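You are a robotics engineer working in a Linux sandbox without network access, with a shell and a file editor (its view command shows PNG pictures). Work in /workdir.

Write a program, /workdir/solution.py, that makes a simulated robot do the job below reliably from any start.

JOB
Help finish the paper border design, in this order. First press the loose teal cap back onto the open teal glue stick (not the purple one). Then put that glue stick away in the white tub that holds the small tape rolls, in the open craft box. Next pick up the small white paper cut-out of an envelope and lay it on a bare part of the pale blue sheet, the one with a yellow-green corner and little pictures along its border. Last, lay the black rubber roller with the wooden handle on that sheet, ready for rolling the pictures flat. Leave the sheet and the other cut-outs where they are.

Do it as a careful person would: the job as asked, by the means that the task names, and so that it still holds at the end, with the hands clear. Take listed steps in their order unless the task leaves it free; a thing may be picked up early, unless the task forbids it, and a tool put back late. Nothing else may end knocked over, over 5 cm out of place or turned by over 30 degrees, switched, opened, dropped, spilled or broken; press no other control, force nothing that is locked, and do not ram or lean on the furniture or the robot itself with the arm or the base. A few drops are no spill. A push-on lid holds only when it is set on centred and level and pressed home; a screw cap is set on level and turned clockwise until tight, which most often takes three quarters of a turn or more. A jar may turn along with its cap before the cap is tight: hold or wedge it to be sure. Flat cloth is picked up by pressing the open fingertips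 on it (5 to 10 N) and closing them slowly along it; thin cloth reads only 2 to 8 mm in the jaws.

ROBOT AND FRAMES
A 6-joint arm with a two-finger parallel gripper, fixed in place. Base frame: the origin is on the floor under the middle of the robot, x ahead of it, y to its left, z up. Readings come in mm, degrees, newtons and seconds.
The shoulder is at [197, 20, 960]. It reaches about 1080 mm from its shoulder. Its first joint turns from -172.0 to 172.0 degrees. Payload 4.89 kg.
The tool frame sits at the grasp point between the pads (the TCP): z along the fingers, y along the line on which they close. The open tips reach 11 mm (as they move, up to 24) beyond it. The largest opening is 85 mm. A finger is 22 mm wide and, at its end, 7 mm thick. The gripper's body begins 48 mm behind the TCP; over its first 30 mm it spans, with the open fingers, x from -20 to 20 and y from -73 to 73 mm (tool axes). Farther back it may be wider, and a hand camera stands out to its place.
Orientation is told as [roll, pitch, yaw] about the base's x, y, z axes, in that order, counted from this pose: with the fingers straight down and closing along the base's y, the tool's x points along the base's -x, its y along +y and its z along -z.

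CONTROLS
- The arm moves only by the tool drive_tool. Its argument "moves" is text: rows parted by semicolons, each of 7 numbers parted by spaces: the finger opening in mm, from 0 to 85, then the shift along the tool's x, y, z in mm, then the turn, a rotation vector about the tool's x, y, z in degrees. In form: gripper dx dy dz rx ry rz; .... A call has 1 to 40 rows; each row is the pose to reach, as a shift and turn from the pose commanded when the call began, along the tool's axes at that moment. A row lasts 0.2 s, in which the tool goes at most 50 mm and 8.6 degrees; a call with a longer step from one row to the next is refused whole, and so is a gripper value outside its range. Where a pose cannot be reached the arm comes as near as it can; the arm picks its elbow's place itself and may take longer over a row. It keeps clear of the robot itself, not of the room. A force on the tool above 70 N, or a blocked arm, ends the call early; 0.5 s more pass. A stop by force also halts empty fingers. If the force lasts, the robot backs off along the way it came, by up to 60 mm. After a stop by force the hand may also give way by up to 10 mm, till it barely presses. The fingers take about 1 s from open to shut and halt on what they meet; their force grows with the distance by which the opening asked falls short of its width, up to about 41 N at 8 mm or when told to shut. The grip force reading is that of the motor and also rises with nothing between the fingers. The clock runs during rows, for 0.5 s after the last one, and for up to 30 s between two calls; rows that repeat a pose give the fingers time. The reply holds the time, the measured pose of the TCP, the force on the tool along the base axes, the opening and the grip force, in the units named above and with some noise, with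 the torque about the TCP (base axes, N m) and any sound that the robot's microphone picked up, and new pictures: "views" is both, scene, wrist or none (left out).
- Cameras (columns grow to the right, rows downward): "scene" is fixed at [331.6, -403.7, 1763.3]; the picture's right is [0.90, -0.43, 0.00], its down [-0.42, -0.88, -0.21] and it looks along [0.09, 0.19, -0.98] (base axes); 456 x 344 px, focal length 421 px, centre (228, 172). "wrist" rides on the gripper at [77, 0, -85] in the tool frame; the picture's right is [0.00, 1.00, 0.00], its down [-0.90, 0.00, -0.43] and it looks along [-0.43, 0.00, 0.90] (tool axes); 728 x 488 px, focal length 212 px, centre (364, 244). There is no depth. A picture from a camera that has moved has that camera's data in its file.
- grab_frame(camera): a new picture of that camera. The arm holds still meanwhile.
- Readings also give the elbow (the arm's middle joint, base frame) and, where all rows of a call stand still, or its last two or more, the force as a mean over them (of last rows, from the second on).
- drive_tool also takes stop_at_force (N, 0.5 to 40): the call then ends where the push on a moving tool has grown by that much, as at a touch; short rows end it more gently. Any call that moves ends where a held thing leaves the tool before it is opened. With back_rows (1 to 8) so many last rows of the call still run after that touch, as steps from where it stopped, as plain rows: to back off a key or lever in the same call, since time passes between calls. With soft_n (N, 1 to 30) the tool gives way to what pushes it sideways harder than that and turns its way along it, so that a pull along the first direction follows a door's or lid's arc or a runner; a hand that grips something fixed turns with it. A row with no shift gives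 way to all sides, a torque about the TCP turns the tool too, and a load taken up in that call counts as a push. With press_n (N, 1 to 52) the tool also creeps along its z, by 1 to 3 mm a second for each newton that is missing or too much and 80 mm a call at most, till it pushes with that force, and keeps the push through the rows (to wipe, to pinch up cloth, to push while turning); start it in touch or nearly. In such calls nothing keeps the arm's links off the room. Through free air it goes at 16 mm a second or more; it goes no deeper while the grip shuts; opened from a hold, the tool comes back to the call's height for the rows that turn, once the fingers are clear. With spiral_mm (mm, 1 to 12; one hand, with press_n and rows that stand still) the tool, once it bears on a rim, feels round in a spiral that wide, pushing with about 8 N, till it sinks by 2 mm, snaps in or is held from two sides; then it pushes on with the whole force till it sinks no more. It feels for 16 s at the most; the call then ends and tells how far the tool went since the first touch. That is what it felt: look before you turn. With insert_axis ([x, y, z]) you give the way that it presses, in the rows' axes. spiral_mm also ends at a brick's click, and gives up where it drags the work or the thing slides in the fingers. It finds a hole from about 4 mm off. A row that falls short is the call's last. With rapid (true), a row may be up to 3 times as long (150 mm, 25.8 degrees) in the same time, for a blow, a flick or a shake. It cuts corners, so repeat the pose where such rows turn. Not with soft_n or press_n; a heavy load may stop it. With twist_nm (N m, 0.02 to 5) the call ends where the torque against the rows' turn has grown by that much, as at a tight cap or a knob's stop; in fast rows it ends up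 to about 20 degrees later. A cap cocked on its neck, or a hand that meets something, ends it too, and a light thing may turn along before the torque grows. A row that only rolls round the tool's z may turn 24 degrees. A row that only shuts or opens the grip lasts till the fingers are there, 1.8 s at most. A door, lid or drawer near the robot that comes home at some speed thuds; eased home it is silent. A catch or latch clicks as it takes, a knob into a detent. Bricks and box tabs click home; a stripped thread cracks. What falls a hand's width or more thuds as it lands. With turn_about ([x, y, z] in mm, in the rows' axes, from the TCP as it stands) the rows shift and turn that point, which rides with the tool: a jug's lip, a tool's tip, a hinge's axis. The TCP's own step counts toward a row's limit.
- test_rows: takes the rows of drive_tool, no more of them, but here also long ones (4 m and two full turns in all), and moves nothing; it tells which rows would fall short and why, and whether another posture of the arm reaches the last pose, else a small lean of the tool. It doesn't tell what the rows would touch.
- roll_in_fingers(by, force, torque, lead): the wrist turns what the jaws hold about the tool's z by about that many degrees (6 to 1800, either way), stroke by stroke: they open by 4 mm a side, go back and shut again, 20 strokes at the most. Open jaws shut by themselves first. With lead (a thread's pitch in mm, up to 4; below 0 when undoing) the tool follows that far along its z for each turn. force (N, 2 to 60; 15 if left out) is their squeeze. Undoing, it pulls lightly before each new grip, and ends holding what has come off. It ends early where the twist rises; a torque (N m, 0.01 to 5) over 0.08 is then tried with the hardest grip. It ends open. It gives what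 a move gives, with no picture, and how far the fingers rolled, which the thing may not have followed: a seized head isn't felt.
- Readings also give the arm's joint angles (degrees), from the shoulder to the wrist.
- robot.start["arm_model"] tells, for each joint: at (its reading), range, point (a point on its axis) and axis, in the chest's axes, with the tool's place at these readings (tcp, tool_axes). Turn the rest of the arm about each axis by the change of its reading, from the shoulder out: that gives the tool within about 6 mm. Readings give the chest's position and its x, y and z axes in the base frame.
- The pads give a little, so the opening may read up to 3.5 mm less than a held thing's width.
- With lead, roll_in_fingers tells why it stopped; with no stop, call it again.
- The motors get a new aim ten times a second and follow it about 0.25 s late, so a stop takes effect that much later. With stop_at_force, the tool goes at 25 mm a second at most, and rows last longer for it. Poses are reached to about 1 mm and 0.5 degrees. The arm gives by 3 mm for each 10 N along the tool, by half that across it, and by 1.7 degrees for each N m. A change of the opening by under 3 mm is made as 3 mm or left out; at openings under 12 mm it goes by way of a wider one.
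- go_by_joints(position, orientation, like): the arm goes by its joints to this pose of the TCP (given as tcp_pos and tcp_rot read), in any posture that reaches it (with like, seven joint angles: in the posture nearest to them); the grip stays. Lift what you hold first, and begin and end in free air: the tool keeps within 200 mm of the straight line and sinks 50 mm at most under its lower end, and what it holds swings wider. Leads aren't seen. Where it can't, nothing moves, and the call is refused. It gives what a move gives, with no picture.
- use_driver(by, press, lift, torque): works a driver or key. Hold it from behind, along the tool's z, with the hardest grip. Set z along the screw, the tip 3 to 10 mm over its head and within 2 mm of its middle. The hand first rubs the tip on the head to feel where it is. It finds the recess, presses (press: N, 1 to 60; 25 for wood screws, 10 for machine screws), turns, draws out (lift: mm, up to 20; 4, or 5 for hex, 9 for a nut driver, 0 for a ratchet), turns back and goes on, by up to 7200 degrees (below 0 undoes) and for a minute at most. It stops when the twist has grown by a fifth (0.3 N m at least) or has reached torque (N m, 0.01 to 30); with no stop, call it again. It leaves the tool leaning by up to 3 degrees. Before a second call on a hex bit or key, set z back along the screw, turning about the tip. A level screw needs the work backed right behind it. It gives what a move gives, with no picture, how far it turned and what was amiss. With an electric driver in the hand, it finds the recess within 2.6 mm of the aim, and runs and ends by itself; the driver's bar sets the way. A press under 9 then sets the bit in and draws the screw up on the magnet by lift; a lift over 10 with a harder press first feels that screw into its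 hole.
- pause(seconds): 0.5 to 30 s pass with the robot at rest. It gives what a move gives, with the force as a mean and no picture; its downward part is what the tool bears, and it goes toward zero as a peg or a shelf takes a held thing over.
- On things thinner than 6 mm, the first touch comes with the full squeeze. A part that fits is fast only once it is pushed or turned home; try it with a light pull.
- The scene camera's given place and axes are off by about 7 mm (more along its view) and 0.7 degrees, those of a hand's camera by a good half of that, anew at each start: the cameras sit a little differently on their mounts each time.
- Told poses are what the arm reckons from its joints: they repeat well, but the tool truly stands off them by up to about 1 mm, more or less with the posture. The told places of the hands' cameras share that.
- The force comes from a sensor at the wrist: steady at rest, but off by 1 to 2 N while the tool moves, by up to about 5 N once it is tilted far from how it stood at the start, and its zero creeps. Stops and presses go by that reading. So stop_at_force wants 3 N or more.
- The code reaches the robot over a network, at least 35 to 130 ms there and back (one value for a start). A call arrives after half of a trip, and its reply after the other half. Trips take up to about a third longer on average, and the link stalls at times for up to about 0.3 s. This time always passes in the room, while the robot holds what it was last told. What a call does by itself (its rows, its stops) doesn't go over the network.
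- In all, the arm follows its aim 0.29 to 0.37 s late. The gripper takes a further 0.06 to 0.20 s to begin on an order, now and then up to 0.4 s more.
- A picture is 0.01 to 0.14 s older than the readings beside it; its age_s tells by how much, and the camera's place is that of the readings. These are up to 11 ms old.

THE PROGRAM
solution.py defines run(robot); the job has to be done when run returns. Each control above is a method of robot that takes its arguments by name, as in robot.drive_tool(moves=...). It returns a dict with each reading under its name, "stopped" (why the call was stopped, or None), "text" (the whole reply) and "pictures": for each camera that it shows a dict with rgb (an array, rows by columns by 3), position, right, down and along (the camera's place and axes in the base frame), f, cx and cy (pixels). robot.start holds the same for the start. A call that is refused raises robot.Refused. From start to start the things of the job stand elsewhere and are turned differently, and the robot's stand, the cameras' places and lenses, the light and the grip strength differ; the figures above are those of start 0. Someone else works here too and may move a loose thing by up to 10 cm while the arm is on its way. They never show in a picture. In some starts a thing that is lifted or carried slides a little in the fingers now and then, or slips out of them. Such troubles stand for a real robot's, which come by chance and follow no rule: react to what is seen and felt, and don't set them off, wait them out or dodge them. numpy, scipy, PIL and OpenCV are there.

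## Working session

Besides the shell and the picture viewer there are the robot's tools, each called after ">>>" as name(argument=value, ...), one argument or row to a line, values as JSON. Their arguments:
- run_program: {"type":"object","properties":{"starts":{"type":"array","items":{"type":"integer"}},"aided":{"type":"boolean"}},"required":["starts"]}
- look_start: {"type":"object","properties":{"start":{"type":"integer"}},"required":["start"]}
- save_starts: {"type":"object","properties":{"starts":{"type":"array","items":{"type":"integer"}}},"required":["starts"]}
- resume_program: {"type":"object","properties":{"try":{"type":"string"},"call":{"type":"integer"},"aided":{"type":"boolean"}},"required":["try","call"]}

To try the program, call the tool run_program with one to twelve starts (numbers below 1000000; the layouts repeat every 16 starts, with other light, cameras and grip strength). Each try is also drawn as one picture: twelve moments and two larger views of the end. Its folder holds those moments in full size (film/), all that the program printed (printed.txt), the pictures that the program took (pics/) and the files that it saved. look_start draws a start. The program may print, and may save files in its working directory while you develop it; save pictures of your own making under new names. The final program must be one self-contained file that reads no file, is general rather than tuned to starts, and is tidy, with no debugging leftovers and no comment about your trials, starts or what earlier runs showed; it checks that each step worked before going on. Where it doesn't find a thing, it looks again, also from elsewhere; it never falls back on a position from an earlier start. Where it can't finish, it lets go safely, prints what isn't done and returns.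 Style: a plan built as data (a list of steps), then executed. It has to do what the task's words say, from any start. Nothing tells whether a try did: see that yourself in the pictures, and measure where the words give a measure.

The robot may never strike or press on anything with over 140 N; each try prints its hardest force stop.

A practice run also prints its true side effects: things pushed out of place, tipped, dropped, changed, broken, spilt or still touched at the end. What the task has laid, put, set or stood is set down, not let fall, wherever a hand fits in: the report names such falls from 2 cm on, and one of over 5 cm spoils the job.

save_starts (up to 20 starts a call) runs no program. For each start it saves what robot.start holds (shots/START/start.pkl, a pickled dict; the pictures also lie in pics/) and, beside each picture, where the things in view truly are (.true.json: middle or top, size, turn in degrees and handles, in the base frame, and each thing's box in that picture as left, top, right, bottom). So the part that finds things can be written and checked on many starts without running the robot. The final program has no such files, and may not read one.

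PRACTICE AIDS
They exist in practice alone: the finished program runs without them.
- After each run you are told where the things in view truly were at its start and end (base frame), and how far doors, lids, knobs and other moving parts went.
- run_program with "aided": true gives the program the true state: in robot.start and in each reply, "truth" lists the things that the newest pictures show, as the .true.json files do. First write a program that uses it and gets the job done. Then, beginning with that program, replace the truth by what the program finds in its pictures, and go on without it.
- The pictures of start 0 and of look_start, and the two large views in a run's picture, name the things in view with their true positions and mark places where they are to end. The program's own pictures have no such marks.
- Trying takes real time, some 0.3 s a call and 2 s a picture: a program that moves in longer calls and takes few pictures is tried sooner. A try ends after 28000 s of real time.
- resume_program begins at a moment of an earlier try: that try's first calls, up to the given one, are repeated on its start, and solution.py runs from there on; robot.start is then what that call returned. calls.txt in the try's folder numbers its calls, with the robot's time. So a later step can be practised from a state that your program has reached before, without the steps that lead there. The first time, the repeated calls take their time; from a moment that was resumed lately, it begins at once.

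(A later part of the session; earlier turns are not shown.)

```bash
cd /workdir; sed -n 1,400p src/e_job.py
```

```text
# ---------------------------------------------------------------- the job

AT_HANDLE = 38.0          # opening of the jaws beside the roller's handle
AT_ROD = 44.0             # and beside the cap or the glue stick

# What the fingers hold: its outline and a point of it in the tool frame, the hand's angles at which it
# is level, and how its ends lay in the picture when it was gripped.
Held = namedtuple('Held', 'name width body point angles offsets', defaults=(None,) * 4)


# The room to the rim of the sheet's bare part, the envelope's spot on it, and the ways in which the roller fits on it.
Sheet = namedtuple('Sheet', 'room spot rollers prints gaps')


class Job:
    """The actions of the plan.  Each one looks first, acts, and raises Trouble unless it worked."""

    def __init__(self, robot):
        self.robot, self.arm = robot, Arm(robot)
        self.z = self.table = self.chart = self.sheet = self.held = self.roller_goal = None
        self.views, self.surveys = [], 0
        self.places, self.falls = {}, {}    # by name: things as last seen, and where they left the fingers
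        self.snags = 0                      # how often in a row the fingers found no room beside a thing
        self.cap_is_on = False

    # ------------------------------------------------------------ looking

    def survey(self):
        """Picture the table from above; each further survey looks from other places."""
        arm = self.arm
        z = arm.ceiling - 320.0 if self.z is None else self.z
        points = survey_points(self.robot.start['pictures']['scene'], z, 3 + self.surveys % 2)
        points = min(points, points[::-1], key=lambda way: apart(way[0], arm.pose.position))
        distance = (405.0, 350.0, 330.0)[self.surveys % 3]
        self.views = [arm.look(point, distance, 0.6 * outward(point), grip=None if self.held else WIDE)
                      for point in points]
        self.surveys += 1

    def find_table(self):
        self.z = calibrate(self.views, self.arm.mount, find_table_height(self.views), False)
        self.arm.ceiling = self.z + 235.0
        self.draw_chart()

    def draw_chart(self):
        self.table = find_table(self.views, self.z)
        chart = self.chart = Chart(self.views, self.table, self.z)
        towers = chart.distance(chart.towers)
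        self.arm.crowded = lambda pose: hand_room(chart, towers, [pose]) < 10.0

    def calibrate_camera(self):
        """Turn the camera over the small things, touch the bare table, and fit the camera's mount."""
        arm, chart = self.arm, self.chart
        scraps = cv2.morphologyEx(np.uint8(chart.clutter), cv2.MORPH_TOPHAT, disc(22)) > 0
        points, tall = chart.grid.points(self.z), chart.distance(chart.tall)
        handy = self.table.holds(points, 120.0) & (radius_of(points) < 780.0)
        variety = blur(cv2.Canny(255 * np.uint8(scraps), 50, 150), 30.0)
        middle = points[np.unravel_index((variety * (handy & (tall > 150.0))).argmax(), tall.shape)]
        for turn in (-115.0, 0.0, 115.0):
            arm.travel(Pose(middle + 150.0 * UP, np.array([0.0, 0.0, swing(middle) + turn])),
                       None if turn < 0 else self.z + 150.0, look=True)
            self.views.append(arm.view)
        self.z = calibrate(self.views, arm.mount, self.z, False)
        self.draw_chart()
        spot = self.bare_spot(middle, 45.0, 140.0)
        pose = Pose.placing(TIPS, spot, arm.pose.angles)
        arm.travel(pose.shifted(24.0 * UP), self.z + 130.0, grip=0.0)
        if not arm.feel(pose.shifted(-24.0 * UP), 3.0, 3.0):
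            raise Trouble('the table is not where the pictures put it')
        self.z = arm.pose.position[2] - TIP - 0.2
        arm.ceiling = self.z + 235.0
        arm.lift(110.0, grip=WIDE)
        calibrate(self.views, arm.mount, self.z, True)
        self.draw_chart()

    def tall_things(self, chart):
        """The cells of what could be knocked over; the teal stick counts where it now stands."""
        stick = self.places.get('glue stick')
        return chart.tall | (chart.covered(stick.body(), 4.0) if stick and stick.standing else False)

    def ground(self):
        """What lies and stands on the table now, but for the thing in the fingers."""
        chart, roller = self.chart, self.places.get('roller')
        under = chart.covered(roller.footprint(), 10.0) if roller else np.zeros(chart.grid.shape, bool)
        clutter = chart.clutter & ~under
        if self.sheet:
            clutter &= self.sheet.room < -4.0
        if self.held and self.held.name == 'roller':
            under[:] = False
        return Ground(chart, clutter | under, opened(clutter, 10) | under, self.tall_things(chart))

    def bare_spot(self, near, gap, headroom):
        """The place on bare table nearest to a point, with that gap to all things and more to the large ones."""
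        ground, points = self.ground(), self.chart.grid.points(self.z)
        lacks = (gap - ground.scraps, headroom - ground.tall, headroom - 40.0 - ground.bulky,
                 1.5 * headroom - ground.towers, 90.0 - self.table.inside(points), radius_of(points) - 800.0)
        cost = np.linalg.norm((points - near)[..., :2], axis=-1) + 20.0 * np.maximum(lacks, 0.0).sum(0)
        return points[np.unravel_index(cost.argmin(), cost.shape)]

    def look_about(self, point, distance, spread):
        """Two pictures from either side of a point, from where nothing tall hides it."""
        chart, point = self.chart, at_height(point, self.z)
        tall = chart.distance(chart.tall & ~chart.covered(point[None], 26.0))

        def clear_sight(turn):
            line = point + np.outer([-70.0, -45.0, 45.0, 70.0], heading(outward(point) + turn + 90))
            return min(chart.grid.read(tall, line).min(), 15.0) - 0.05 * abs(turn)

        yaw = outward(point) + max(range(-75, 76, 15), key=clear_sight)
        sides = sorted((point + side * spread * heading(yaw + 90) for side in (-1, 1)),
                       key=lambda side: apart(side, self.arm.pose.position))
        grip = None if self.held else WIDE
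        return [self.arm.look(sides[0], distance, yaw, grip=grip),
                self.arm.look(sides[1], distance, yaw, self.arm.pose.position[2], grip)]

    def locate(self, name, guess, close_look):
        """Find a thing: where it fell or was last seen, where the survey suggests, and then in new surveys."""
        last = self.falls.get(name, self.places[name][0] if self.places.get(name) else None)
        for attempt in range(4):
            if attempt > 1:
                self.survey()
            if attempt == 1 and name in self.falls:
                continue
            for point in guess()[:3] if attempt else [] if last is None else [last]:
                found = close_look(point)
                if found and apart(found[0], point) > 45.0:
                    found = close_look(found[0])
                if found:
                    self.places[name] = found
                    return found
        self.places.pop(name, None)
        raise Trouble(f'the {name} is nowhere to be seen')

    def locate_rod(self, name, length, other=None):
        def pick_from(views, grid, least, rises):
            rods = find_rods(views, grid, self.z, length, least, rises)
            return [rod for rod in rods if not other or apart(rod.centre, other.centre) > 22.0]

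        def guess():
            rods = pick_from(self.views, self.chart.grid, 0.15, rises[::2])
            return [rod.centre for k, rod in enumerate(rods)
                    if all(apart(rod.centre, better.centre) > 30.0 for better in rods[:k])]

        def close_look(point):
            views = self.look_about(point, *((200.0, 80.0) if length == CAP_HEIGHT else (260.0, 140.0)))
            rod = next(iter(pick_from(views, Grid.around(point, 170.0, 2.0), 0.5, rises)), None)
            if rod and rod.standing and length != STICK_HEIGHT:
                rod = settle_rod(views, rod)
            return rod and turned_right_way(views, rod)

        rises = (0.0, 14.0, 35.0) if name in self.falls else (0.0,)
        return self.locate(name, guess, close_look)

    def note_roller(self):
        """Note where the roller lies, to keep clear of it."""
        self.places['roller'] = find_roller(self.views, self.chart.grid, self.z, self.chart.top)

    # ------------------------------------------------------------ holding

    def roomy_yaw(self, point, wish, pitch=0.0):
        """The yaw nearest to `wish` at which the open fingers have room beside a cap or stick.

        A pitched hand leans across the arm: leaning along it would bring the forearm down onto the table.
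        """
        chart = self.chart
        distance = chart.distance(chart.tall & ~chart.covered(point[None], 23.0))
        balls = np.vstack([FINGERS, HAND]) if pitch else FINGERS

        def merit(yaw):
            room = hand_room(chart, distance, [Pose.placing(TIPS * pitch / 90.0, point, [0.0, pitch, yaw])], balls)
            return min(room, 25.0) - 0.03 * abs(yaw - wish)

        def allowed(yaw):
            return wrist_allows(yaw, point) and pitch * abs(heading(yaw) @ heading(swing(point))) < 35.0

        return max(filter(allowed, wish + np.arange(-270.0, 271.0, 5.0)), key=merit)

    def check_grip(self):
        held = self.held
        if abs(self.arm.opening - held.width) > max(0.2 * held.width, 0.8):
            self.held, self.falls[held.name] = None, at_height(self.arm.earlier.outer(TIPS), self.z)
            raise Trouble(f'the {held.name} is not in the fingers')

    def snagged(self, name):
        self.snags += 1
        raise Snag(f'the fingers met something beside the {name}')

    def grip_rod(self, name):
        self.arm.jaws(30.0, 10.0, look=True)
        self.held = Held(name, 2 * ROD_RADIUS)
        self.check_grip()
        self.places.pop(name, None)
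        self.snags = 0

    def take_standing(self, name, rod, depth):
        """Grip a standing cap or stick with the fingertips that far below its top, and note how it is held."""
        arm, half = self.arm, rod.length / 2 * UP
        yaw = self.roomy_yaw(rod.centre, outward(rod.centre) + wrap(70.0 * self.snags, 180.0))
        for _ in range(2):
            hover = arm.upright(TIPS, rod.centre + half + 14.0 * UP, yaw)
            arm.travel(hover, max(hover.position[2] + 25.0, self.z + 135.0), grip=50.0, look=True)
            seen = settle_rod([arm.view], rod, True)
            if share_within(arm.view, 'teal', seen.body()) < 0.3:
                raise Trouble(f'the {name} has been moved')
            rod, shift = seen, apart(seen.centre, rod.centre)
            if shift < 4.0:
                break
        if arm.feel(arm.upright(TIPS, rod.centre + half - depth * UP, yaw)):
            self.snagged(name)
        self.grip_rod(name)
        rod = settle_rod([arm.view], rod._replace(centre=at_height(arm.pose.outer(TIPS), rod.centre[2])), True)
        self.held = self.held._replace(body=arm.pose.inner(rod.body()), point=arm.pose.inner(rod.centre - half),
                                       angles=arm.pose.angles, offsets=end_offsets(arm.view, rod.body()))

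    def take_across(self, name, rod, grasp, angles):
        """Grip a cap or stick across its middle; `angles` are the hand's when it is to be set down."""
        arm = self.arm
        arm.travel(grasp.shifted(-45.0 * grasp.axes[:, 2]), self.z + 150.0, grip=AT_ROD - 4.0, look=True)
        if DEBUG: print('   across',name,rod.centre.round(),rod.axis.round(1),[round(share_within(arm.view,l,rod.body()),2) for l in ('teal','deep')],[round(outlined([arm.view],rod,r),2) for r in (4.0,7.0)])
        if outlined([arm.view], rod, 4.0) < 0.55:
            raise Trouble(f'the {name} has been moved')
        arm.feel(grasp, 3.0, 4.0)
        if np.linalg.norm(arm.pose.position - grasp.position) > 7.0:
            self.snagged(name)
        self.grip_rod(name)
        self.held = self.held._replace(body=grasp.inner(rod.body()), point=grasp.inner(rod.centre), angles=angles)

    def take_lying(self, name, rod):
        """Grip a lying or leaning cap or stick from above; if the fingers have no room, shift it for the next try."""
        yaw = swing(rod.centre) + wrap(angle_of(rod.axis) - swing(rod.centre), 180.0)
        grasp = self.arm.upright(TIPS - 10.0 * UP, rod.centre, yaw)
        slope = np.degrees(np.arcsin(rod.axis[2])) * np.sign(rod.axis @ heading(yaw))
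        try:
            self.take_across(name, rod, grasp, grasp.angles + [0.0, slope, 0.0])
        except Snag:
            self.drag_free(rod, yaw)
            raise

    def drag_free(self, rod, yaw):
        """Set the nearly shut fingertips astride a lying rod and drag it sideways, toward the more open side."""
        arm, bulky = self.arm, self.ground().bulky
        sides = sorted((heading(yaw + 90), heading(yaw - 90)),
                       key=lambda side: self.chart.grid.read(bulky, rod.centre + 30.0 * side)[0], reverse=True)
        side = sides[self.snags % 3 == 0]
        pose = arm.upright(TIPS, rod.centre + (ROD_RADIUS - 2.0) * UP, yaw)
        arm.travel(pose.shifted(40.0 * UP), pose.position[2] + 40.0, grip=12.0, step=15.0)
        arm.jaws(12.0)
        if arm.feel(pose.shifted(-6.0 * UP), 3.0, 3.0) and arm.pose.position[2] < pose.position[2] + 6.0:
            arm.follow([arm.pose.shifted(28.0 * side)], step=3.0, press_n=3.0, stop_at_force=10.0)
        arm.lift(40.0, step=10.0)

    def take_aslant(self, name, rod):
        """Grip a standing stick from one side, draw it back and swing the hand over until the stick is level."""
        yaw = self.roomy_yaw(rod.centre, swing(rod.centre) + 90.0, 60.0)
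        self.take_across(name, rod, Pose.placing(TIPS - 6.0 * UP, rod.centre, [0.0, 60.0, yaw]), [0.0, -30.0, yaw])
        spot = rod.centre + 50.0 * (heading(yaw) + UP)
        self.arm.follow([self.holding(rod.centre + 10.0 * UP, yaw, 90.0)]
                        + [self.holding(spot, yaw, tilt) for tilt in np.linspace(90.0, 0.0, 13)], step=18.0)
        self.check_grip()

    def holding(self, target, yaw, tilt=0.0):
        """The pose at which the noted point of the held thing is at `target`."""
        return Pose.placing(self.held.point, target, [self.held.angles[0], self.held.angles[1] + tilt, yaw])

    def resting(self, spot, yaw):
        """The pose at which the held thing rests on a spot."""
        pose = self.holding(spot, np.clip(yaw, swing(spot) - WRIST_RANGE, swing(spot) + WRIST_RANGE))
        return pose.shifted((spot[2] - pose.outer(self.held.body)[:, 2].min()) * UP)

    def carry(self, goal, **options):
        """Lift the held thing and bring it low over the table until it is above its place at the pose `goal`."""
        arm = self.arm
        way = [arm.raised(pose, 0.0) for pose in self.ground().route(arm.pose, goal, self.held.body)]
        arm.follow(arm.between(way[:1], 15.0, 8.0) + way[1:], **options)
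        self.check_grip()

    def lower(self, goal):
        """Lower the held thing until it touches; give how far above the pose `goal` that was."""
        self.arm.feel(goal.shifted(-7.0 * UP), 3.0)
        self.check_grip()
        return self.arm.pose.position[2] - goal.position[2]

    def let_go(self, opening):
        arm = self.arm
        arm.jaws(self.held.width + 4.0, opening)
        self.falls.pop(self.held.name, None)
        self.held = None
        arm.follow([arm.raised(arm.pose.shifted(-45.0 * arm.pose.axes[:, 2]), 0.0)], step=15.0)

    def set_down(self, spot, yaw):
        """Put the held thing on a spot of the table, to be found and taken there afresh."""
        name, goal = self.held.name, self.resting(spot, yaw)
        self.carry(goal)
        self.lower(goal)
        self.let_go(AT_ROD)
        self.falls[name] = spot

    def bring_to_open(self, name, rod):
        """Move a fallen cap or stick to where the hand has room to swing, and lay it across the arm."""
        if rod.standing:
            self.take_standing(name, rod, 17.0)
        else:
            self.take_lying(name, rod)
        spot = self.bare_spot(rod.centre, 35.0, 190.0)
        self.set_down(spot, swing(spot) + np.copysign(90.0, self.arm.pose.angles[2] - swing(rod.centre)))

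    def tip_over(self, name, rod):
        """Give a fallen cap or stick a quarter turn toward standing the right way up, swinging the hand sideways."""
        arm, across = self.arm, swing(rod.centre) + 90.0
        foot_side = across if rod.standing else angle_of(-rod.axis)
        yaw = across + wrap(foot_side - across, 180.0)
        pitches = np.linspace(-40.0, 50.0, 13)[::1 if abs(wrap(foot_side - yaw)) < 90.0 else -1]

        def hand(height, pitch):
            return Pose.placing(TIPS - 4.5 * UP, at_height(rod.centre, self.z + height), [0.0, pitch, yaw])

        heights = (rod.length / 2, ROD_RADIUS)[::1 if rod.standing else -1]
        grasp, goal = hand(heights[0], pitches[0]), hand(heights[1], pitches[-1])
        turn = [hand(rod.length / 2 + 16.0, pitch) for pitch in pitches]
        if not arm.can_follow(arm.route(grasp, self.z + 150.0) + turn + [goal]):
            raise Trouble(f'the arm cannot turn the {name} where it lies')
        self.take_across(name, rod, grasp, goal.angles)
        arm.follow(turn, step=12.0)
        self.lower(goal)
        self.let_go(AT_ROD)
        self.falls[name] = at_height(rod.centre, self.z)
        self.clear_hand()

    def find_upright(self, name, length, other=None):
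        """Find the cap or the open stick, and stand it the right way up if it has fallen."""
        for _ in range(7):
            rod = self.locate_rod(name, length, other)
            if rod.axis[2] > 0.7:
                return rod
            in_open = apart(self.bare_spot(rod.centre, 0.0, 170.0), rod.centre) < 25.0
            if in_open and abs(rod.axis @ heading(swing(rod.centre))) < 0.35:
                self.tip_over(name, rod)
            else:
                self.bring_to_open(name, rod)
        raise Trouble(f'the {name} does not come to stand')

    # ------------------------------------------------------------ the cap

    def find_open_stick(self):
        stick = self.places.get('glue stick')
        if stick and not self.cap_is_on and 'cap' in self.falls and apart(self.falls['cap'], stick.centre) < 40.0:
            top = circle(at_height(stick.centre, self.z + CAPPED_HEIGHT + 4.0), 5.0)[None]
            views = self.look_about(stick.centre, 260.0, 140.0)
            self.cap_is_on = min(view.sample(view.teal, top).mean() for view in views) > 0.5
        if not self.cap_is_on:
            self.find_upright('glue stick', STICK_HEIGHT)

    def take_cap(self):
        if not self.cap_is_on:
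            self.take_standing('cap', self.find_upright('cap', CAP_HEIGHT, self.places['glue stick']), 19.0)

    def see_neck(self):
        """Bring the cap beside the open stick; give the middle of its top, seen from above, and the hand's yaw."""
        arm = self.arm
        for _ in range(4):
            stick = self.places['glue stick']
            neck = at_height(stick.centre, self.z + STICK_HEIGHT)
            yaw = self.roomy_yaw(neck, wrap(self.table.edge.angle + 180.0))
            pose = arm.upright(CAMERA + 152.0 * UP, neck, yaw)
            if apart(pose.position, arm.pose.position) > 90.0:
                self.carry(pose)
            arm.travel(pose, pose.position[2], step=25.0, look=True)
            self.check_grip()
            found = centre_of_neck(arm.view, neck)
            if found is None:
                raise Trouble('the glue stick has been moved')
            self.places['glue stick'] = stick._replace(centre=at_height(found, stick.centre[2]))
            if apart(found, neck) < 5.0:
                return found, yaw
        raise Trouble("the glue stick's top cannot be made out")

    def cap_has_slid(self):
        """Whether the last picture shows the cap's ends elsewhere than when it was gripped."""
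        offsets = end_offsets(self.arm.view, self.arm.pose.outer(self.held.body))
        return np.abs(offsets - self.held.offsets).max() > 1.6

    def set_cap_on(self):
        """Hook the tilted cap over the stick's neck and level it as it sinks."""
        if self.cap_is_on:
            return
        arm = self.arm
        entry = [(3.5, 4.0, 16), (3.5, 0.8, 16), (3.5, 0.8, 16), (1.0, 0.8, 16), (-2.0, 0.8, 16), (-2.0, 0.0, 13),
                 (-2.0, -0.7, 10), (-2.0, -1.5, 7), (-2.0, -2.5, 4), (-1.5, -4.0, 1), (0.0, -6.0, 0), (0.0, -8.0, 0)]
        for ahead, aside in ((0, 0), (0, 0), (0, 1.3), (0, -1.3), (1.3, 0), (-1.3, 0)):
            neck, yaw = self.see_neck()
            if self.cap_has_slid():
                raise Trouble('the cap has slid in the fingers')
            neck = neck + ahead * heading(yaw) + aside * heading(yaw + 90)

            def tilted(back, up, tilt):
                return self.holding(neck - back * heading(yaw) + up * UP, yaw, -tilt)

            arm.follow([tilted(3.5, 32.0, 16), tilted(3.5, 9.0, 16)], step=25.0)
            arm.follow([tilted(3.5, 8.0, 16)])
            arm.follow([tilted(*waypoint) for waypoint in entry], stop_at_force=4.0)
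            self.check_grip()
```

```bash
cd /workdir; sed -n 400,790p src/e_job.py; cat src/z_dev.py rp.py t_r4.py lg.py; cat build.py
```

```text
            self.check_grip()
            if arm.pose.outer(self.held.point)[2] < neck[2] - 5.5:
                arm.heard = ''
                arm.feel(tilted(0.0, -17.0, 0), 12.0, 2.0)
                self.cap_is_on = True
                return self.let_go(AT_ROD)
            arm.lift(20.0, step=5.0)
        raise Trouble('the cap does not go onto the neck')

    def press_cap(self):
        """Press on the cap's top with the shut fingertips until it snaps home."""
        arm = self.arm
        top = at_height(self.places['glue stick'].centre, self.z + CAPPED_HEIGHT)
        pose = arm.upright(TIPS, top, arm.pose.angles[2])

        def excess():
            """By how much the cap's top stands higher than that of a capped stick."""
            if not arm.feel(pose.shifted(-5.0 * UP), 3.0, 2.0):
                self.cap_is_on, self.falls['cap'] = False, top
                raise Trouble('the cap is not on the stick')
            return arm.pose.position[2] - pose.position[2]

        arm.travel(pose.shifted(22.0 * UP), pose.position[2] + 22.0, grip=0.0)
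        arm.jaws(0.0)
        if excess() > 8.5:
            cap, self.cap_is_on = Rod(arm.pose.outer(TIPS) - CAP_HEIGHT / 2 * UP, UP, CAP_HEIGHT), False
            arm.lift(20.0, step=10.0)
            self.take_standing('cap', cap, 17.0)
            raise Trouble('the cap sits askew on the neck')
        for force in (15.0, 28.0, 40.0, 52.0):
            if 'snap' not in arm.heard:
                arm.press(force)
        arm.lift(25.0, step=4.0)
        if 'snap' not in arm.heard and excess() > 1.2:
            raise Trouble('the cap has not snapped home')
        arm.lift(20.0)
        self.falls.clear()
        self.places['glue stick'] = Rod(top - CAPPED_HEIGHT / 2 * UP, UP, CAPPED_HEIGHT)

    # ------------------------------------------------------------ the tub

    def find_tub(self):
        def guess():
            return find_rings(self.views, self.chart.grid, self.z, 'navy', 1.0, 0.05, 3)

        def close_look(point):
            view = self.arm.look(at_height(point, self.z), 250.0, outward(point), over=self.z + 165.0,
                                 grip=None if self.held else WIDE)
            return find_tub([view], point, self.z)

        if 'tub' not in self.places:
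            self.locate('tub', guess, close_look)

    def take_stick(self):
        """Take the capped stick, unless it has come to lie in the tub where the fingers do not fit."""
        stick = self.locate_rod('glue stick', CAPPED_HEIGHT)
        try:
            (self.take_aslant if stick.standing else self.take_lying)('glue stick', stick)
        except Trouble:
            if self.held or not self.places['tub'].holds(stick.centre):
                raise
            self.places['glue stick'] = stick
            self.clear_hand()

    def put_in_tub(self):
        """Lay the stick along the tub, on the tape rolls."""
        if not self.held:
            return
        tub, yaw = self.places['tub'], self.arm.pose.angles[2]
        yaws = [yaw + wrap(tub.angle - yaw, 180.0) + turn for turn in (0.0, -180.0, 180.0)]
        goal = self.resting(tub.centre, next(yaw for yaw in yaws if wrist_allows(yaw, tub.centre)))
        self.carry(goal, step=25.0)
        if self.lower(goal) > ROLL_TOP + 2.0:
            del self.places['tub']
            raise Trouble('the glue stick met something above the tape rolls')
        centre = self.arm.pose.outer(self.held.point)
        self.let_go(36.0)
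        self.places['glue stick'] = Rod(centre, heading(tub.angle), CAPPED_HEIGHT)

    def check_stick(self):
        stick = self.places['glue stick']
        view = self.arm.look(stick.centre, 215.0, self.arm.pose.angles[2], grip=WIDE)
        if share_within(view, 'teal', stick.body()) < 0.3:
            self.falls['glue stick'] = stick.centre
            if not self.places['tub'].holds(self.locate_rod('glue stick', CAPPED_HEIGHT).centre):
                raise Trouble('the glue stick is not in the tub')

    # ------------------------------------------------------------ the envelope

    def find_sheet(self):
        """Find the sheet's bare part, and a spot on it for the envelope that leaves room for the roller."""
        if self.sheet:
            return
        chart = seen = self.chart
        for attempt in range(3):
            if attempt:
                self.survey()
                seen = Chart(self.views, self.table, self.z, chart.grid)
            bare = seen.bare_sheet()
            if bare is not None:
                break
        else:
            raise Trouble('the sheet is nowhere to be seen')
        room = -chart.distance(bare)
        rollers, prints, gaps = roller_places(chart, room, chart.distance(chart.tall))
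        spots = chart.grid.points(self.z)[::3, ::3][room[::3, ::3] > min(36.0, room.max() - 6.0)]
        spot = max(spots, key=lambda spot: min(chart.grid.read(room, spot)[0] - 33.0,
                                               gaps_beside(prints, gaps, spot).max()))
        self.sheet = Sheet(room, spot, rollers, prints, gaps)

    def find_envelope(self):
        def guess():
            found = find_envelope(self.views, self.chart.grid, self.z)
            return [found.centre] if found else []

        def close_look(point):
            view = self.arm.look(point, 235.0, np.clip(self.arm.pose.angles[2], swing(point) - 90, swing(point) + 90),
                                 grip=WIDE)
            return find_envelope([view], Grid.around(point, 150.0, 1.0), self.z)

        return self.locate('envelope', guess, close_look)

    def slide_envelope(self):
        """Slide the envelope under the shut fingertips until its end juts over the table's edge."""
        arm = self.arm
        for _ in range(4):
            envelope = self.find_envelope()
            if self.table.beyond(envelope.centre) > -60.0:
                self.see_edge(arm.view, envelope.centre)
            jut = self.table.beyond(envelope.centre) + ENVELOPE_LENGTH / 2
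            if abs(jut - OVERHANG) < 3.5 and abs(wrap(envelope.angle - self.table.edge.angle, 180.0)) < 12.0:
                return
            path = self.way_to_edge(envelope)
            arm.travel(path[0].shifted(45.0 * UP), self.z + 150.0, grip=40.0, look=True)
            if not self.still_there(envelope):
                continue
            arm.follow([path[0].shifted(10.0 * UP)], grip=0.0)
            arm.jaws(0.0)
            if not arm.feel(path[0].shifted(-6.0 * UP), 3.0, 3.0):
                raise Trouble('the fingertips do not reach the envelope')
            arm.follow(path, step=12.0, turn=6.0, press_n=4.0)
            arm.lift(25.0, step=8.0)
            self.places['envelope'] = Flat(at_height(path[-1].position, self.z), self.table.edge.angle)
        raise Trouble('the envelope does not come to the edge')

    def still_there(self, envelope):
        """Whether the last picture shows white paper all over the envelope's place."""
        view = self.arm.view
        borders = [rectangle(*envelope, ENVELOPE_LENGTH - less, ENVELOPE_WIDTH - less, 6) for less in (8.0, -8.0)]
        inside, outside = view.sample(view.blue, borders)
        return np.mean(inside - outside > 0.08) > 0.6

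    def see_edge(self, view, near):
        table = self.table
        edge = find_edge(view, near - table.beyond(near) * heading(table.edge.angle), table.edge.angle)
        if edge:
            shift = (edge.centre - table.edge.centre) @ heading(table.edge.angle + 90)
            self.table = table._replace(edge=edge, sides=np.subtract(table.sides, shift))

    def way_to_edge(self, envelope):
        """Picture the way from the envelope to the table's edge afresh, and plan the slide."""
        arm, table = self.arm, self.table
        inward = -heading(table.edge.angle)
        foot = envelope.centre + table.beyond(envelope.centre) * inward
        views = [arm.view]
        if apart(foot, envelope.centre) > 60.0:
            across = heading(table.edge.angle + 90)
            middle = (foot + envelope.centre) / 2
            for point in (middle + 70.0 * across, middle - 70.0 * across, foot + 50.0 * inward):
                views.append(arm.look(point, 260.0, arm.pose.angles[2], over=self.z + 175.0))
            self.see_edge(views[-1], foot)
        chart = Chart(views if len(views) > 1 else views + self.views, self.table, self.z)
        clutter = chart.clutter & ~chart.covered(rectangle(*envelope, ENVELOPE_LENGTH, ENVELOPE_WIDTH), 6.0)
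        if self.places.get('roller'):
            clutter |= chart.covered(self.places['roller'].footprint(), 0.0)
        return plan_slide(chart, self.table, envelope, chart.distance(clutter),
                          self.chart.grid.read(self.ground().tall, chart.grid.points(self.z)))

    def take_envelope(self):
        """Take the jutting end by its faces, from the side."""
        arm, envelope, edge = self.arm, self.places['envelope'], self.table.edge
        tips = envelope.centre + (6.0 - self.table.beyond(envelope.centre)) * heading(edge.angle) + 4.0 * UP
        for swivel in (15.0, 0.0, 25.0, -12.0, 35.0, -25.0):
            grasp = Pose.placing(TIPS, tips, sideways(wrap(edge.angle + 180.0) + swivel, 10.0))
            ready = grasp.shifted(-40.0 * grasp.axes[:, 2])
            high = ready.shifted(150.0 * UP)
            way = [Pose(high.position, grasp.angles * [0, 0, 1]), high, ready]
            if arm.can_follow(way + [grasp]):
                break
        else:
            raise Trouble('the arm cannot come at the envelope from the side')
        arm.follow(way, grip=24.0)
        if arm.feel(grasp):
            raise Trouble('the fingers met something at the edge')
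        arm.jaws(18.0, 12.0, 0.0)
        self.held = Held('envelope', 1.4)
        self.check_grip()
        arm.lift(25.0, step=8.0)
        self.check_grip()

    def lay_envelope(self):
        """Bring the envelope's far end down onto the sheet, open the fingers and draw them out from under it."""
        arm, chart, spot = self.arm, self.chart, self.sheet.spot
        box = chart.covered(rectangle(*self.places['tub'], TUB_LENGTH, TUB_WIDTH), 70.0)
        standing = chart.distance(self.tall_things(chart) | box)

        def release(direction):
            return Pose.placing(TIPS, spot - 16.0 * heading(direction) + 13.5 * UP, sideways(direction, 38.0))

        def merit(direction):
            poses = [release(direction), release(direction).shifted(-40.0 * heading(direction))]
            return min(hand_room(chart, standing, poses), 150.0) - 0.3 * abs(direction - outward(spot))

        for direction in sorted(outward(spot) + np.arange(-80.0, 81.0, 10.0), key=merit, reverse=True):
            pose = release(direction)
            way = [Pose(at_height(end.position, self.z + 185.0), end.angles * [0, 0, 1]) for end in (arm.pose, pose)]
            way += [pose.shifted(90.0 * UP), pose.shifted(18.0 * UP)]
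            if arm.can_follow(way + [pose, pose.shifted(-40.0 * heading(direction))]):
                break
        else:
            raise Trouble('the arm cannot bring the envelope to the sheet')
        arm.follow(way, step=35.0)
        self.check_grip()
        arm.feel(pose, 3.0, 4.0)
        arm.jaws(12.0, 12.0)
        self.held, self.places['envelope'] = None, Flat(spot, direction)
        self.falls.pop('envelope', None)
        arm.follow([arm.pose.shifted(-38.0 * heading(direction))], step=6.0)
        high = arm.raised(arm.pose, self.z + 170.0)
        arm.follow([high, Pose(high.position, high.angles * [0, 0, 1])])

    def check_envelope(self):
        spot = self.places['envelope'].centre
        for distance, turn in ((250.0, 0.0), (215.0, -45.0), (290.0, 45.0)):
            view = self.arm.look(spot, distance, outward(spot) + turn, over=self.z + 165.0, grip=WIDE)
            envelope = find_envelope([view], Grid.around(spot, 110.0, 1.0), self.z, False)
            if envelope and self.chart.grid.read(self.sheet.room, envelope.centre)[0] > 15.0:
                self.places['envelope'] = envelope
                return
        raise Trouble('the envelope does not lie on the bare part of the sheet')

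    # ------------------------------------------------------------ the roller

    def find_roller(self, yaw=None):
        def guess():
            found = find_roller(self.views, self.chart.grid, self.z, self.chart.top)
            return [found.drum] if found else []

        def close_look(point):
            known = self.places.get('roller')
            middle = known.spine(CROSSBAR) if known and apart(known.drum, point) < 5.0 else point
            aim = (280.0, outward(point)) if yaw is None else (215.0, yaw)
            view = self.arm.look(at_height(middle, self.z), *aim, grip=WIDE)
            grid = Grid.around(point, 170.0, 2.0)
            return find_roller([view], grid, self.z, self.table.holds(grid.points(self.z), -25.0))

        return self.locate('roller', guess, close_look)

    def plan_roller(self, roller):
        """A grasp on the handle, next to the frame; where the roller is to lie; and the turn between them."""
        arm, sheet, chart = self.arm, self.sheet, self.chart
        tall = chart.distance(self.tall_things(chart))
        gaps = gaps_beside(sheet.prints, sheet.gaps, self.places['envelope'].centre)
        options = []
        for distance, flip in itertools.product((HANDLE_START + 12.0, HANDLE_START + 28.0), (0.0, 180.0)):
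            point = roller.spine(distance)
            yaw = swing(point) + wrap(roller.angle + flip - swing(point))
            lean = np.radians(np.abs(arm.upright(TIPS - 8.0 * UP, point, yaw).angles[:2]))
            dip = (point[2] - self.z - 2.5 - np.sin(lean) @ [AT_HANDLE / 2 + 7.0, 11.0]) / np.cos(lean).prod()
            grasp = arm.upright(TIPS - min(dip, 10.0) * UP, point, yaw)
            room = min(hand_room(chart, tall, [grasp]), 15.0)
            for goal, gap in zip(sheet.rollers, gaps):
                turn = swing(goal.drum) + wrap(yaw + goal.angle - roller.angle - swing(goal.drum)) - yaw
                in_range = wrist_allows(yaw, point) and wrist_allows(yaw + turn, goal.spine(distance))
                if in_range and gap > gaps.max() - 12.0:
                    effort = 0.02 * abs(turn) + 0.03 * apart(goal.drum, roller.drum) + 0.5 * distance + 0.04 * flip
                    options.append((gap + 2 * room - effort, grasp, goal, turn))
        if not options:
            raise Trouble('the wrist cannot turn the roller onto the sheet')
        return max(options, key=lambda option: option[0])[1:]

    def take_roller(self):
        arm, roller = self.arm, self.find_roller()
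        for _ in range(4):
            earlier, roller = roller, self.find_roller(self.plan_roller(roller)[0].angles[2])
            if apart(earlier.spine(HANDLE_START), roller.spine(HANDLE_START)) < 6.0:
                break
        grasp, goal, turn = self.plan_roller(roller)
        arm.travel(grasp.shifted(-45.0 * grasp.axes[:, 2]), self.z + 130.0, grip=AT_HANDLE, look=True)
        if share_within(arm.view, 'dark', roller.drum_body()) < 0.85:
            raise Trouble('the roller has been moved')
        if arm.feel(grasp):
            raise Trouble('the fingers met something beside the handle')
        arm.jaws(26.0, 0.0)
        self.held = Held('roller', 2 * HANDLE_RADIUS - 1.0, arm.pose.inner(roller.footprint()),
                         arm.pose.inner(roller.drum), arm.pose.angles)
        self.check_grip()
        self.roller_goal = goal, self.holding(goal.drum, arm.pose.angles[2] + turn)

    def lay_roller(self):
        goal, pose = self.roller_goal
        self.carry(pose)
        self.arm.feel(pose.shifted(-0.5 * UP), 16.0, 4.0)
        self.check_grip()
        self.let_go(AT_HANDLE)
        self.places['roller'] = goal

    def check_roller(self):
        goal = self.places['roller']
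        view = self.arm.look(at_height(goal.spine(55.0), self.z), 300.0, self.arm.pose.angles[2], grip=WIDE)
        roller = find_roller([view], Grid.around(goal.drum, 120.0, 2.0), self.z)
        if not roller or self.chart.grid.read(self.sheet.room, roller.footprint()).min() < -25.0:
            raise Trouble('the roller does not lie on the sheet')
        self.places['roller'] = roller

    # ------------------------------------------------------------ after trouble, and at the end

    def put_down(self):
        """Set down what the fingers still hold, on the nearest bare table."""
        arm = self.arm
        if self.held:
            self.check_grip()
            here = arm.pose.outer(TIPS)
            if self.held.name == 'envelope':
                return self.lay_envelope()
            if self.held.body is not None:
                if here[2] > self.z + 70.0:
                    arm.lift(max(self.z + 125.0 - here[2], 10.0), step=10.0)
                gap = 60.0 if self.held.name == 'roller' else 30.0
                self.set_down(self.bare_spot(here, gap, 95.0), arm.pose.angles[2])

    def clear_hand(self):
        """Open the fingers and rise clear of everything, with the fingers down."""
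        arm = self.arm
        if arm.grip < 30.0:
            arm.jaws(max(arm.opening + 12.0, 30.0))
        self.held = None
        if arm.pose.outer(TIPS)[2] < self.z + 60.0 and np.abs(arm.pose.angles[:2]).max() > 30.0:
            arm.follow([arm.pose.shifted(-35.0 * (arm.pose.axes[:, 2] + 0.18 * UP))], step=10.0)
        high = arm.raised(arm.pose, arm.ceiling)
        arm.follow([high, arm.raised(Pose(high.position, high.angles * [0, 0, 1]), arm.ceiling)], step=30.0)


Step = namedtuple('Step', 'goal tries actions')

PLAN = [
    Step('look over the table', 2, [Job.survey, Job.find_table, Job.calibrate_camera, Job.note_roller]),
    Step('press the cap onto the teal glue stick', 10,
         [Job.find_open_stick, Job.take_cap, Job.set_cap_on, Job.press_cap]),
    Step('put the glue stick in the tape tub', 8, [Job.find_tub, Job.take_stick, Job.put_in_tub, Job.check_stick]),
    Step('lay the envelope on the sheet', 4,
         [Job.find_sheet, Job.slide_envelope, Job.take_envelope, Job.lay_envelope, Job.check_envelope]),
    Step('lay the roller on the sheet', 10, [Job.take_roller, Job.lay_roller, Job.check_roller]),
]


def attempt(job, actions):
    """Run actions in order; tell whether all of them worked."""
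    try:
        for action in actions:
            action(job)
    except Trouble as trouble:
        print(f'Trouble: {trouble}.')
        return False
    return True


def back_off(job):
    """Set down what is held and take the hand clear, in spite of further trouble."""
    for action in (Job.put_down, Job.clear_hand):
        any(attempt(job, [action]) for _ in range(3))


def run(robot):
    job = Job(robot)
    for number, step in enumerate(PLAN):
        for _ in range(step.tries):
            if attempt(job, step.actions):
                print(f'Done: {step.goal}.')
                break
            back_off(job)
        else:
            print('Not done: ' + '; '.join(later.goal for later in PLAN[number:]) + '.')
            return
    back_off(job)
# ---- development wrapper: records calls and replies for offline replay
import pickle, traceback, inspect
class _Rec:
    def __init__(s,r): s.r=r; s.start=r.start; s.Refused=r.Refused; s.log=[('start',{},r.start,'')]
    def __getattr__(s,n):
        def f(**k):
            who='<'.join(x.function for x in inspect.stack(0)[2:9] if x.function not in('drive','follow','attempt','run','_run','<listcomp>','travel','<module>'))
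            try: r=getattr(s.r,n)(**k)
            except s.r.Refused as e: s.log.append((n,k,str(e),who)); raise
            s.log.append((n,k,r,who)); return r
        return f
_run=run
def run(robot):
    rec=_Rec(robot)
    try: (DEV_RUN if 'DEV_RUN' in globals() else _run)(rec)
    except Exception: print(traceback.format_exc()[-900:])
    finally: pickle.dump(rec.log,open('log.pkl','wb'))
"""replay a recorded run through the current code; raises End at call `upto`"""
from dev import *
import lg
class End(BaseException): pass
class Fake:
    class Refused(Exception): pass
    def __init__(s,run,upto=None): s.L=lg.load(run); s.start=s.L[0][2]; s.i=0; s.upto=upto or len(s.L)-1
    def __getattr__(s,n):
        def f(**k):
            if s.i>=s.upto: raise End()
            s.i+=1; m,kk,r,_=s.L[s.i]
            if m!=n: print('DIVERGED',s.i,m,n); raise End()
            if isinstance(r,str): raise s.Refused(r)
            return r
        return f
def replay(run,upto=None):
    f=Fake(run,upto); jobs=[]; J=S.Job.__init__
    def init(self,r): J(self,r); jobs.append(self)
    S.Job.__init__=init
    try: S.run(f)
    except End: pass
    finally: S.Job.__init__=J
    return jobs[0],f.L
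def view(job,L,i): return S.View(L[i][2],job.arm.mount)
def pics(L,who): return [i for i,(n,k,r,w) in enumerate(L) if who in w and isinstance(r,dict) and r.get('pictures',{}).get('wrist')]
def crop(v,p,h=60,sc=3,layer=None,bodies=()):
    c=v.project(p).astype(int); im=v.rgb if layer is None else np.clip(np.dstack([layer]*3)*255,0,255).astype(np.uint8)
    im=np.pad(im,((400,400),(400,400),(0,0))); c=np.clip(c,-300,[1000,800])
    im=cv2.resize(im[c[1]-h+400:c[1]+h+400,c[0]-h+400:c[0]+h+400],None,fx=sc,fy=sc,interpolation=cv2.INTER_CUBIC)
    for b in bodies:
        for q in S.outline(v,b)[0]: cv2.circle(im,tuple(((q-c+h+.5)*sc).astype(int)),1,(255,0,0),-1)
    return im
from rp import *
import sys
ims=[]
for run,calls in (('029_start112',(85,86,95,108)),('029_start111',(164,165))):
  job,L=replay(run,17)
  for i in calls:
    v=view(job,L,i); ims.append(v.rgb[:330,120:620])
show('v/a.png',ims,3,.9)
import pickle,sys,numpy as np
def load(run): return pickle.load(open(f'/workdir/runs/{run}/log.pkl','rb'))
if __name__=='__main__':
    L=load(sys.argv[1]); a=int(sys.argv[2]) if len(sys.argv)>2 else 0; b=int(sys.argv[3]) if len(sys.argv)>3 else len(L)
    for i,(n,k,r,who) in list(enumerate(L))[a:b]:
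        if isinstance(r,str): print(i,n,'REFUSED',r[:100]); continue
        if n=='test_rows': print(i,n,r['text'][:80]); continue
        ex={x:y for x,y in k.items() if x not in('moves','views')}
        oth={x:r[x] for x in r if x not in ('clock','tcp_pos','tcp_rot','force','ft_torque','opening','finger_force','joint angles','elbow','chest position','chest axes','stopped','text','pictures','truth','arm_model','mean force') and not x.startswith(('joints allow','stopped in'))}
        print(i,f"{r['clock']:.0f}s",np.round(r['tcp_pos'],1).tolist(),np.round(r['tcp_rot']).astype(int).tolist(),'F',np.round(r['force']).astype(int).tolist(),'o',r['opening'],'g',round(r['finger_force']),'P' if r.get('pictures') else '',(r.get('stopped') or '')[:50],ex or '',str(oth)[:90] if oth else '',who[:40])
import glob,sys
final='final' in sys.argv
fs=sorted(glob.glob('/workdir/src/[a-y]_*.py'))
src='\n\n'.join(open(f).read() for f in fs)
if final: src=''.join(l for l in src.splitlines(True) if 'DEBUG' not in l)
else:
    for a in sys.argv[1:]: src+='\n'+open(a).read()
    src+='\n'+open('/workdir/src/z_dev.py').read()
compile(src,'solution.py','exec'); open('/workdir/solution.py','w').write(src); print(len(src.splitlines()),'lines')
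```

```bash
cd /workdir; ls runs | tail -12; cat runs/029_start113/printed.txt; python3 lg.py 029_start113 80 175 | cut -c1-170; cat dev.py
```

```text
027_start8
028_start4
029_start109
029_start110
029_start111
029_start112
029_start113
029_start114
029_start115
029_start116
030_start1
031_start2
Done: look over the table.
Done: press the cap onto the teal glue stick.
Done: put the glue stick in the tape tub.
Done: lay the envelope on the sheet.
Trouble: the roller is nowhere to be seen.
Trouble: the roller is nowhere to be seen.
Trouble: the fingers met something beside the handle.
Trouble: the fingers met something beside the handle.
Done: lay the roller on the sheet.
80 249s [511.2, -332.3, 1014.2] [0, 0, -23] F [0, 0, 0] o 84.7 g 0 P    look<survey<locate<find_roller<take_roll
81 252s [734.1, -509.1, 1014.5] [0, 0, -23] F [-1, 0, 0] o 84.7 g 0 P    look<survey<locate<find_roller<take_roll
82 255s [517.5, -706.1, 1014.2] [0, 0, -36] F [0, 0, 0] o 84.7 g 0 P    look<survey<locate<find_roller<take_roll
83 258s [450.5, -594.1, 1013.4] [0, 0, -35] F [0, -1, 0] o 84.7 g 0 P    look<survey<locate<find_roller<take_roll
84 262s [451.7, -594.3, 994.6] [0, 0, -36] F [0, 0, 0] o 84.7 g 0 P    look<survey<locate<find_roller<take_roll
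85 264s [517.2, -705.8, 994.1] [0, 0, -36] F [0, 0, 0] o 84.7 g 0 P    look<survey<locate<find_roller<take_roll
86 267s [812.1, -385.6, 994.5] [0, 0, -17] F [0, 0, 0] o 84.7 g 0 P    look<survey<locate<find_roller<take_roll
87 270s [549.9, -245.1, 995.4] [0, 0, -17] F [0, 0, 0] o 84.7 g 0 P    look<survey<locate<find_roller<take_roll
88 273s [677.4, 29.5, 993.9] [0, 0, 2] F [0, 0, 0] o 84.7 g 0 P    look<survey<locate<find_roller<take_roll
89 276s [906.5, 39.2, 993.6] [0, 0, 1] F [0, 0, 0] o 84.7 g 0 P    look<survey<locate<find_roller<take_roll
90 279s [906.3, 39.1, 993.5] [0, 0, 1] F [0, 0, 0] o 84.7 g 0     clear_hand<<genexpr><back_off
91 284s [677.7, 28.5, 1070.1] [0, 0, 2] F [0, 0, 0] o 84.7 g 0 P    look<survey<locate<find_roller<take_roll
92 286s [894.6, 40.0, 1072.0] [0, -2, 2] F [0, 0, 0] o 84.7 g 0 P    look<survey<locate<find_roller<take_roll
93 289s [857.1, -247.2, 1071.0] [0, -2, -11] F [0, 0, 0] o 84.7 g 0 P    look<survey<locate<find_roller<take_roll
94 292s [589.9, -159.5, 1069.4] [0, 0, -11] F [0, 0, 0] o 84.7 g 0 P    look<survey<locate<find_roller<take_roll
95 295s [511.1, -332.9, 1068.6] [0, 0, -23] F [0, 0, 0] o 84.7 g 0 P    look<survey<locate<find_roller<take_roll
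96 298s [725.1, -502.3, 1071.0] [0, -2, -23] F [0, 0, 0] o 84.7 g 0 P    look<survey<locate<find_roller<take_roll
97 301s [513.9, -700.0, 1071.3] [-1, -1, -36] F [0, 0, 0] o 84.7 g 0 P    look<survey<locate<find_roller<take_roll
98 303s [451.0, -594.5, 1069.8] [0, 0, -36] F [0, 0, 0] o 84.7 g 0 P    look<survey<locate<find_roller<take_roll
99 307s [450.9, -594.5, 1014.0] [0, 0, -36] F [0, 0, 0] o 84.7 g 0 P    look<survey<locate<find_roller<take_roll
100 310s [517.8, -705.0, 1014.5] [0, 0, -36] F [0, 0, 0] o 84.7 g 0 P    look<survey<locate<find_roller<take_roll
101 313s [812.0, -384.5, 1012.8] [0, 0, -17] F [0, 0, 0] o 84.7 g 0 P    look<survey<locate<find_roller<take_roll
102 316s [549.8, -245.6, 1013.9] [0, 0, -17] F [0, 0, 0] o 84.7 g 0 P    look<survey<locate<find_roller<take_roll
103 319s [677.7, 28.7, 1014.1] [0, 0, 2] F [-1, 0, 0] o 84.7 g 0 P    look<survey<locate<find_roller<take_roll
104 322s [906.0, 40.2, 1013.8] [0, 0, 2] F [-1, -1, 0] o 84.7 g 0 P    look<survey<locate<find_roller<take_roll
105 325s [906.0, 40.2, 1013.8] [0, 0, 2] F [-1, 0, 0] o 84.7 g 0     clear_hand<<genexpr><back_off
106 330s [677.2, 28.5, 995.1] [0, 0, 2] F [0, 0, 0] o 84.7 g 0 P    look<survey<locate<find_roller<take_roll
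107 333s [906.3, 40.7, 993.7] [0, 0, 2] F [0, 0, 0] o 84.7 g 0 P    look<survey<locate<find_roller<take_roll
108 336s [868.5, -250.4, 994.1] [0, 0, -11] F [0, 0, 0] o 84.7 g 0 P    look<survey<locate<find_roller<take_roll
109 339s [589.6, -160.0, 994.2] [0, 0, -11] F [0, 0, 0] o 84.7 g 0 P    look<survey<locate<find_roller<take_roll
110 341s [511.2, -332.7, 993.6] [0, 0, -23] F [0, 0, 0] o 84.7 g 0 P    look<survey<locate<find_roller<take_roll
111 344s [732.9, -509.9, 994.3] [0, 0, -24] F [0, 0, 0] o 84.7 g 0 P    look<survey<locate<find_roller<take_roll
112 347s [518.3, -706.6, 994.5] [0, 0, -35] F [0, 0, 0] o 84.7 g 0 P    look<survey<locate<find_roller<take_roll
113 349s [451.2, -593.4, 994.3] [0, 0, -35] F [0, -1, 0] o 84.7 g 0 P    look<survey<locate<find_roller<take_roll
114 354s [451.1, -594.6, 1069.3] [0, 0, -36] F [0, -1, 0] o 84.7 g 0 P    look<survey<locate<find_roller<take_roll
115 356s [514.6, -701.1, 1070.5] [-1, -1, -36] F [0, 0, 0] o 84.7 g 0 P    look<survey<locate<find_roller<take_roll
116 359s [801.5, -379.1, 1072.3] [-1, -2, -17] F [0, 0, 0] o 84.7 g 0 P    look<survey<locate<find_roller<take_roll
117 362s [550.0, -245.4, 1068.7] [0, 0, -17] F [0, 0, 0] o 84.7 g 0 P    look<survey<locate<find_roller<take_roll
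118 365s [678.3, 28.8, 1068.9] [0, 0, 2] F [0, -1, 0] o 84.7 g 0 P    look<survey<locate<find_roller<take_roll
119 368s [894.7, 39.3, 1071.1] [0, -2, 1] F [-1, 0, 0] o 84.7 g 0 P    look<survey<locate<find_roller<take_roll
120 375s [444.7, -567.1, 941.7] [0, 0, -56] F [0, 0, 0] o 84.7 g 0 P    look<close_look<locate<find_roller<take_
121 379s [436.9, -602.2, 879.1] [0, 0, -69] F [0, 0, 0] o 84.7 g 0 P    look<close_look<locate<find_roller<take_
122 382s [418.3, -608.6, 879.0] [0, 0, -70] F [0, 0, 0] o 84.7 g 0 P    look<close_look<locate<find_roller<take_
123 387s [407.5, -579.7, 821.3] [0, 0, -69] F [0, 0, 1] o 38.3 g 0 P    take_roller
124 389s [407.8, -580.2, 795.0] [0, 0, -69] F [0, 0, 1] o 38.3 g 0  stopped in row 8: the force on the tool changed by {'stop_at_force': 4.0}  feel<take_roller
125 392s [408.8, -578.3, 984.0] [0, 0, -69] F [0, 0, 0] o 38.3 g 0     clear_hand<<genexpr><back_off
126 394s [433.7, -602.6, 944.2] [0, 0, -58] F [0, 0, 1] o 85.3 g 0 P    look<close_look<locate<find_roller<take_
127 398s [435.7, -601.8, 879.7] [0, 0, -69] F [0, 0, 1] o 85.3 g 0 P    look<close_look<locate<find_roller<take_
128 402s [412.8, -610.3, 879.0] [0, 0, -72] F [0, 0, 0] o 85.3 g 0 P    look<close_look<locate<find_roller<take_
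129 407s [422.4, -574.6, 878.9] [0, 0, -71] F [0, -1, 0] o 85.3 g 0 P    look<close_look<locate<find_roller<take_
130 410s [422.2, -607.6, 879.1] [0, 0, -69] F [0, 0, 0] o 85.3 g 0 P    look<close_look<locate<find_roller<take_
131 415s [407.6, -580.3, 821.3] [0, 0, -69] F [0, 0, 0] o 38.3 g 0 P    take_roller
132 417s [407.9, -579.8, 795.1] [0, 0, -69] F [0, 0, 1] o 38.3 g 0  stopped in row 8: the force on the tool changed by {'stop_at_force': 4.0}  feel<take_roller
133 420s [407.9, -579.4, 983.8] [0, 0, -69] F [0, 0, -1] o 38.3 g 0     clear_hand<<genexpr><back_off
134 422s [433.0, -601.9, 944.5] [0, 0, -58] F [-1, 0, 0] o 84.7 g 0 P    look<close_look<locate<find_roller<take_
135 427s [441.1, -565.1, 943.7] [0, 0, -56] F [0, -1, 0] o 84.7 g 0 P    look<close_look<locate<find_roller<take_
136 431s [435.9, -602.7, 879.3] [0, 0, -69] F [0, 0, 0] o 84.7 g 0 P    look<close_look<locate<find_roller<take_
137 435s [414.2, -610.2, 879.6] [0, 0, -71] F [0, 0, 0] o 84.7 g 0 P    look<close_look<locate<find_roller<take_
138 438s [435.0, -602.4, 878.6] [0, 0, -70] F [0, -1, 0] o 84.7 g 0 P    look<close_look<locate<find_roller<take_
139 442s [413.2, -610.0, 879.7] [0, 0, -71] F [0, 0, 0] o 84.7 g 0 P    look<close_look<locate<find_roller<take_
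140 447s [422.5, -575.0, 879.3] [0, 0, -71] F [0, -1, 0] o 84.7 g 0 P    look<close_look<locate<find_roller<take_
141 451s [426.2, -574.1, 821.0] [0, 0, -69] F [0, 0, 1] o 38.3 g 0 P    take_roller
142 454s [426.0, -573.9, 776.6] [0, 0, -69] F [0, 0, 1] o 38.3 g 0   {'stop_at_force': 4.0}  feel<take_roller
143 456s [426.0, -573.8, 776.7] [0, 0, -69] F [0, -1, 2] o 20.9 g 29     jaws<take_roller<_run_code
144 467s [827.0, 36.8, 807.4] [0, 0, -35] F [0, -1, -1] o 20.9 g 29     carry<lay_roller
145 472s [499.9, 78.0, 805.5] [0, 0, 79] F [0, 0, -1] o 20.9 g 28     carry<lay_roller
146 473s [473.8, 83.5, 806.5] [0, -1, 100] F [0, -1, -1] o 20.9 g 28     carry<lay_roller
147 476s [473.9, 83.6, 778.4] [0, 1, 100] F [-1, -1, 5] o 20.9 g 29   {'stop_at_force': 16.0}  feel<lay_roller
148 478s [473.7, 83.6, 778.2] [0, 1, 100] F [0, -1, 0] o 38.0 g 0     jaws<let_go<lay_roller
149 480s [474.0, 83.6, 821.7] [0, 0, 100] F [0, 0, 0] o 38.0 g 0     let_go<lay_roller
150 482s [463.6, 140.4, 964.1] [0, 0, 100] F [0, -1, 0] o 85.3 g 0 P    look<check_roller
151 484s [464.4, 140.3, 983.7] [0, 0, 100] F [0, 0, 0] o 85.3 g 0     clear_hand<<genexpr><back_off
import pickle, numpy as np, cv2, glob, time, sys, types
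def module():
    src=''.join(open(f).read()+'\n\n' for f in sorted(glob.glob('/workdir/src/[a-y]_*.py')))
    m=types.ModuleType('S'); open('/tmp/S.py','w').write(src); exec(compile(src,'/tmp/S.py','exec'),m.__dict__); return m
S=module()
STARTS=[1,2,4,7,9,10,13,14]
def things(l):
    t=l.get('truth') or []; return t['things'] if isinstance(t,dict) else t
def data(s,cal=True):
    L=pickle.load(open(f'/workdir/runs/012_start{s}/log.pkl','rb')); mount=np.zeros(6); V={}; T={}
    for l in L:
        if l.get('pictures'): V.setdefault(l['tag'],[]).append(S.View(l,mount))
        if l['tag']=='touch': T['touch']=l
        for t in things(l): T.setdefault(t['name'],[]); T[t['name']]+=[t] if t not in T[t['name']] else []
    o=np.array(T['envelope cut-out'][0]['centre'])-[715,-304,750]; o[2]=0
    if cal: mount[:]=pickle.load(open('/workdir/v/mounts.pkl','rb'))[s]
    return V,T,o,mount
def show(out,ims,cols,sc=1):
    r=[]
    for im in ims:
        im=np.nan_to_num(np.asarray(im))
        if im.dtype!=np.uint8: im=np.clip(im*255,0,255).astype(np.uint8)
        if im.ndim==2: im=np.dstack([im]*3)
        r.append(cv2.resize(im,None,fx=sc,fy=sc,interpolation=cv2.INTER_CUBIC if sc>1 else cv2.INTER_AREA) if sc!=1 else im)
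    H=max(i.shape[0] for i in r)+2;W=max(i.shape[1] for i in r)+2
    o=np.full((-(-len(r)//cols)*H,cols*W,3),90,np.uint8)
    for k,i in enumerate(r): o[k//cols*H:k//cols*H+i.shape[0],k%cols*W:k%cols*W+i.shape[1]]=i
    cv2.imwrite(out,o[...,::-1])
def surveys():
    for run,d in pickle.load(open('/workdir/v/surveys.pkl','rb')).items():
        d['views']=[S.View(r,d['mount']) for r in d['replies']]; yield run,d
```

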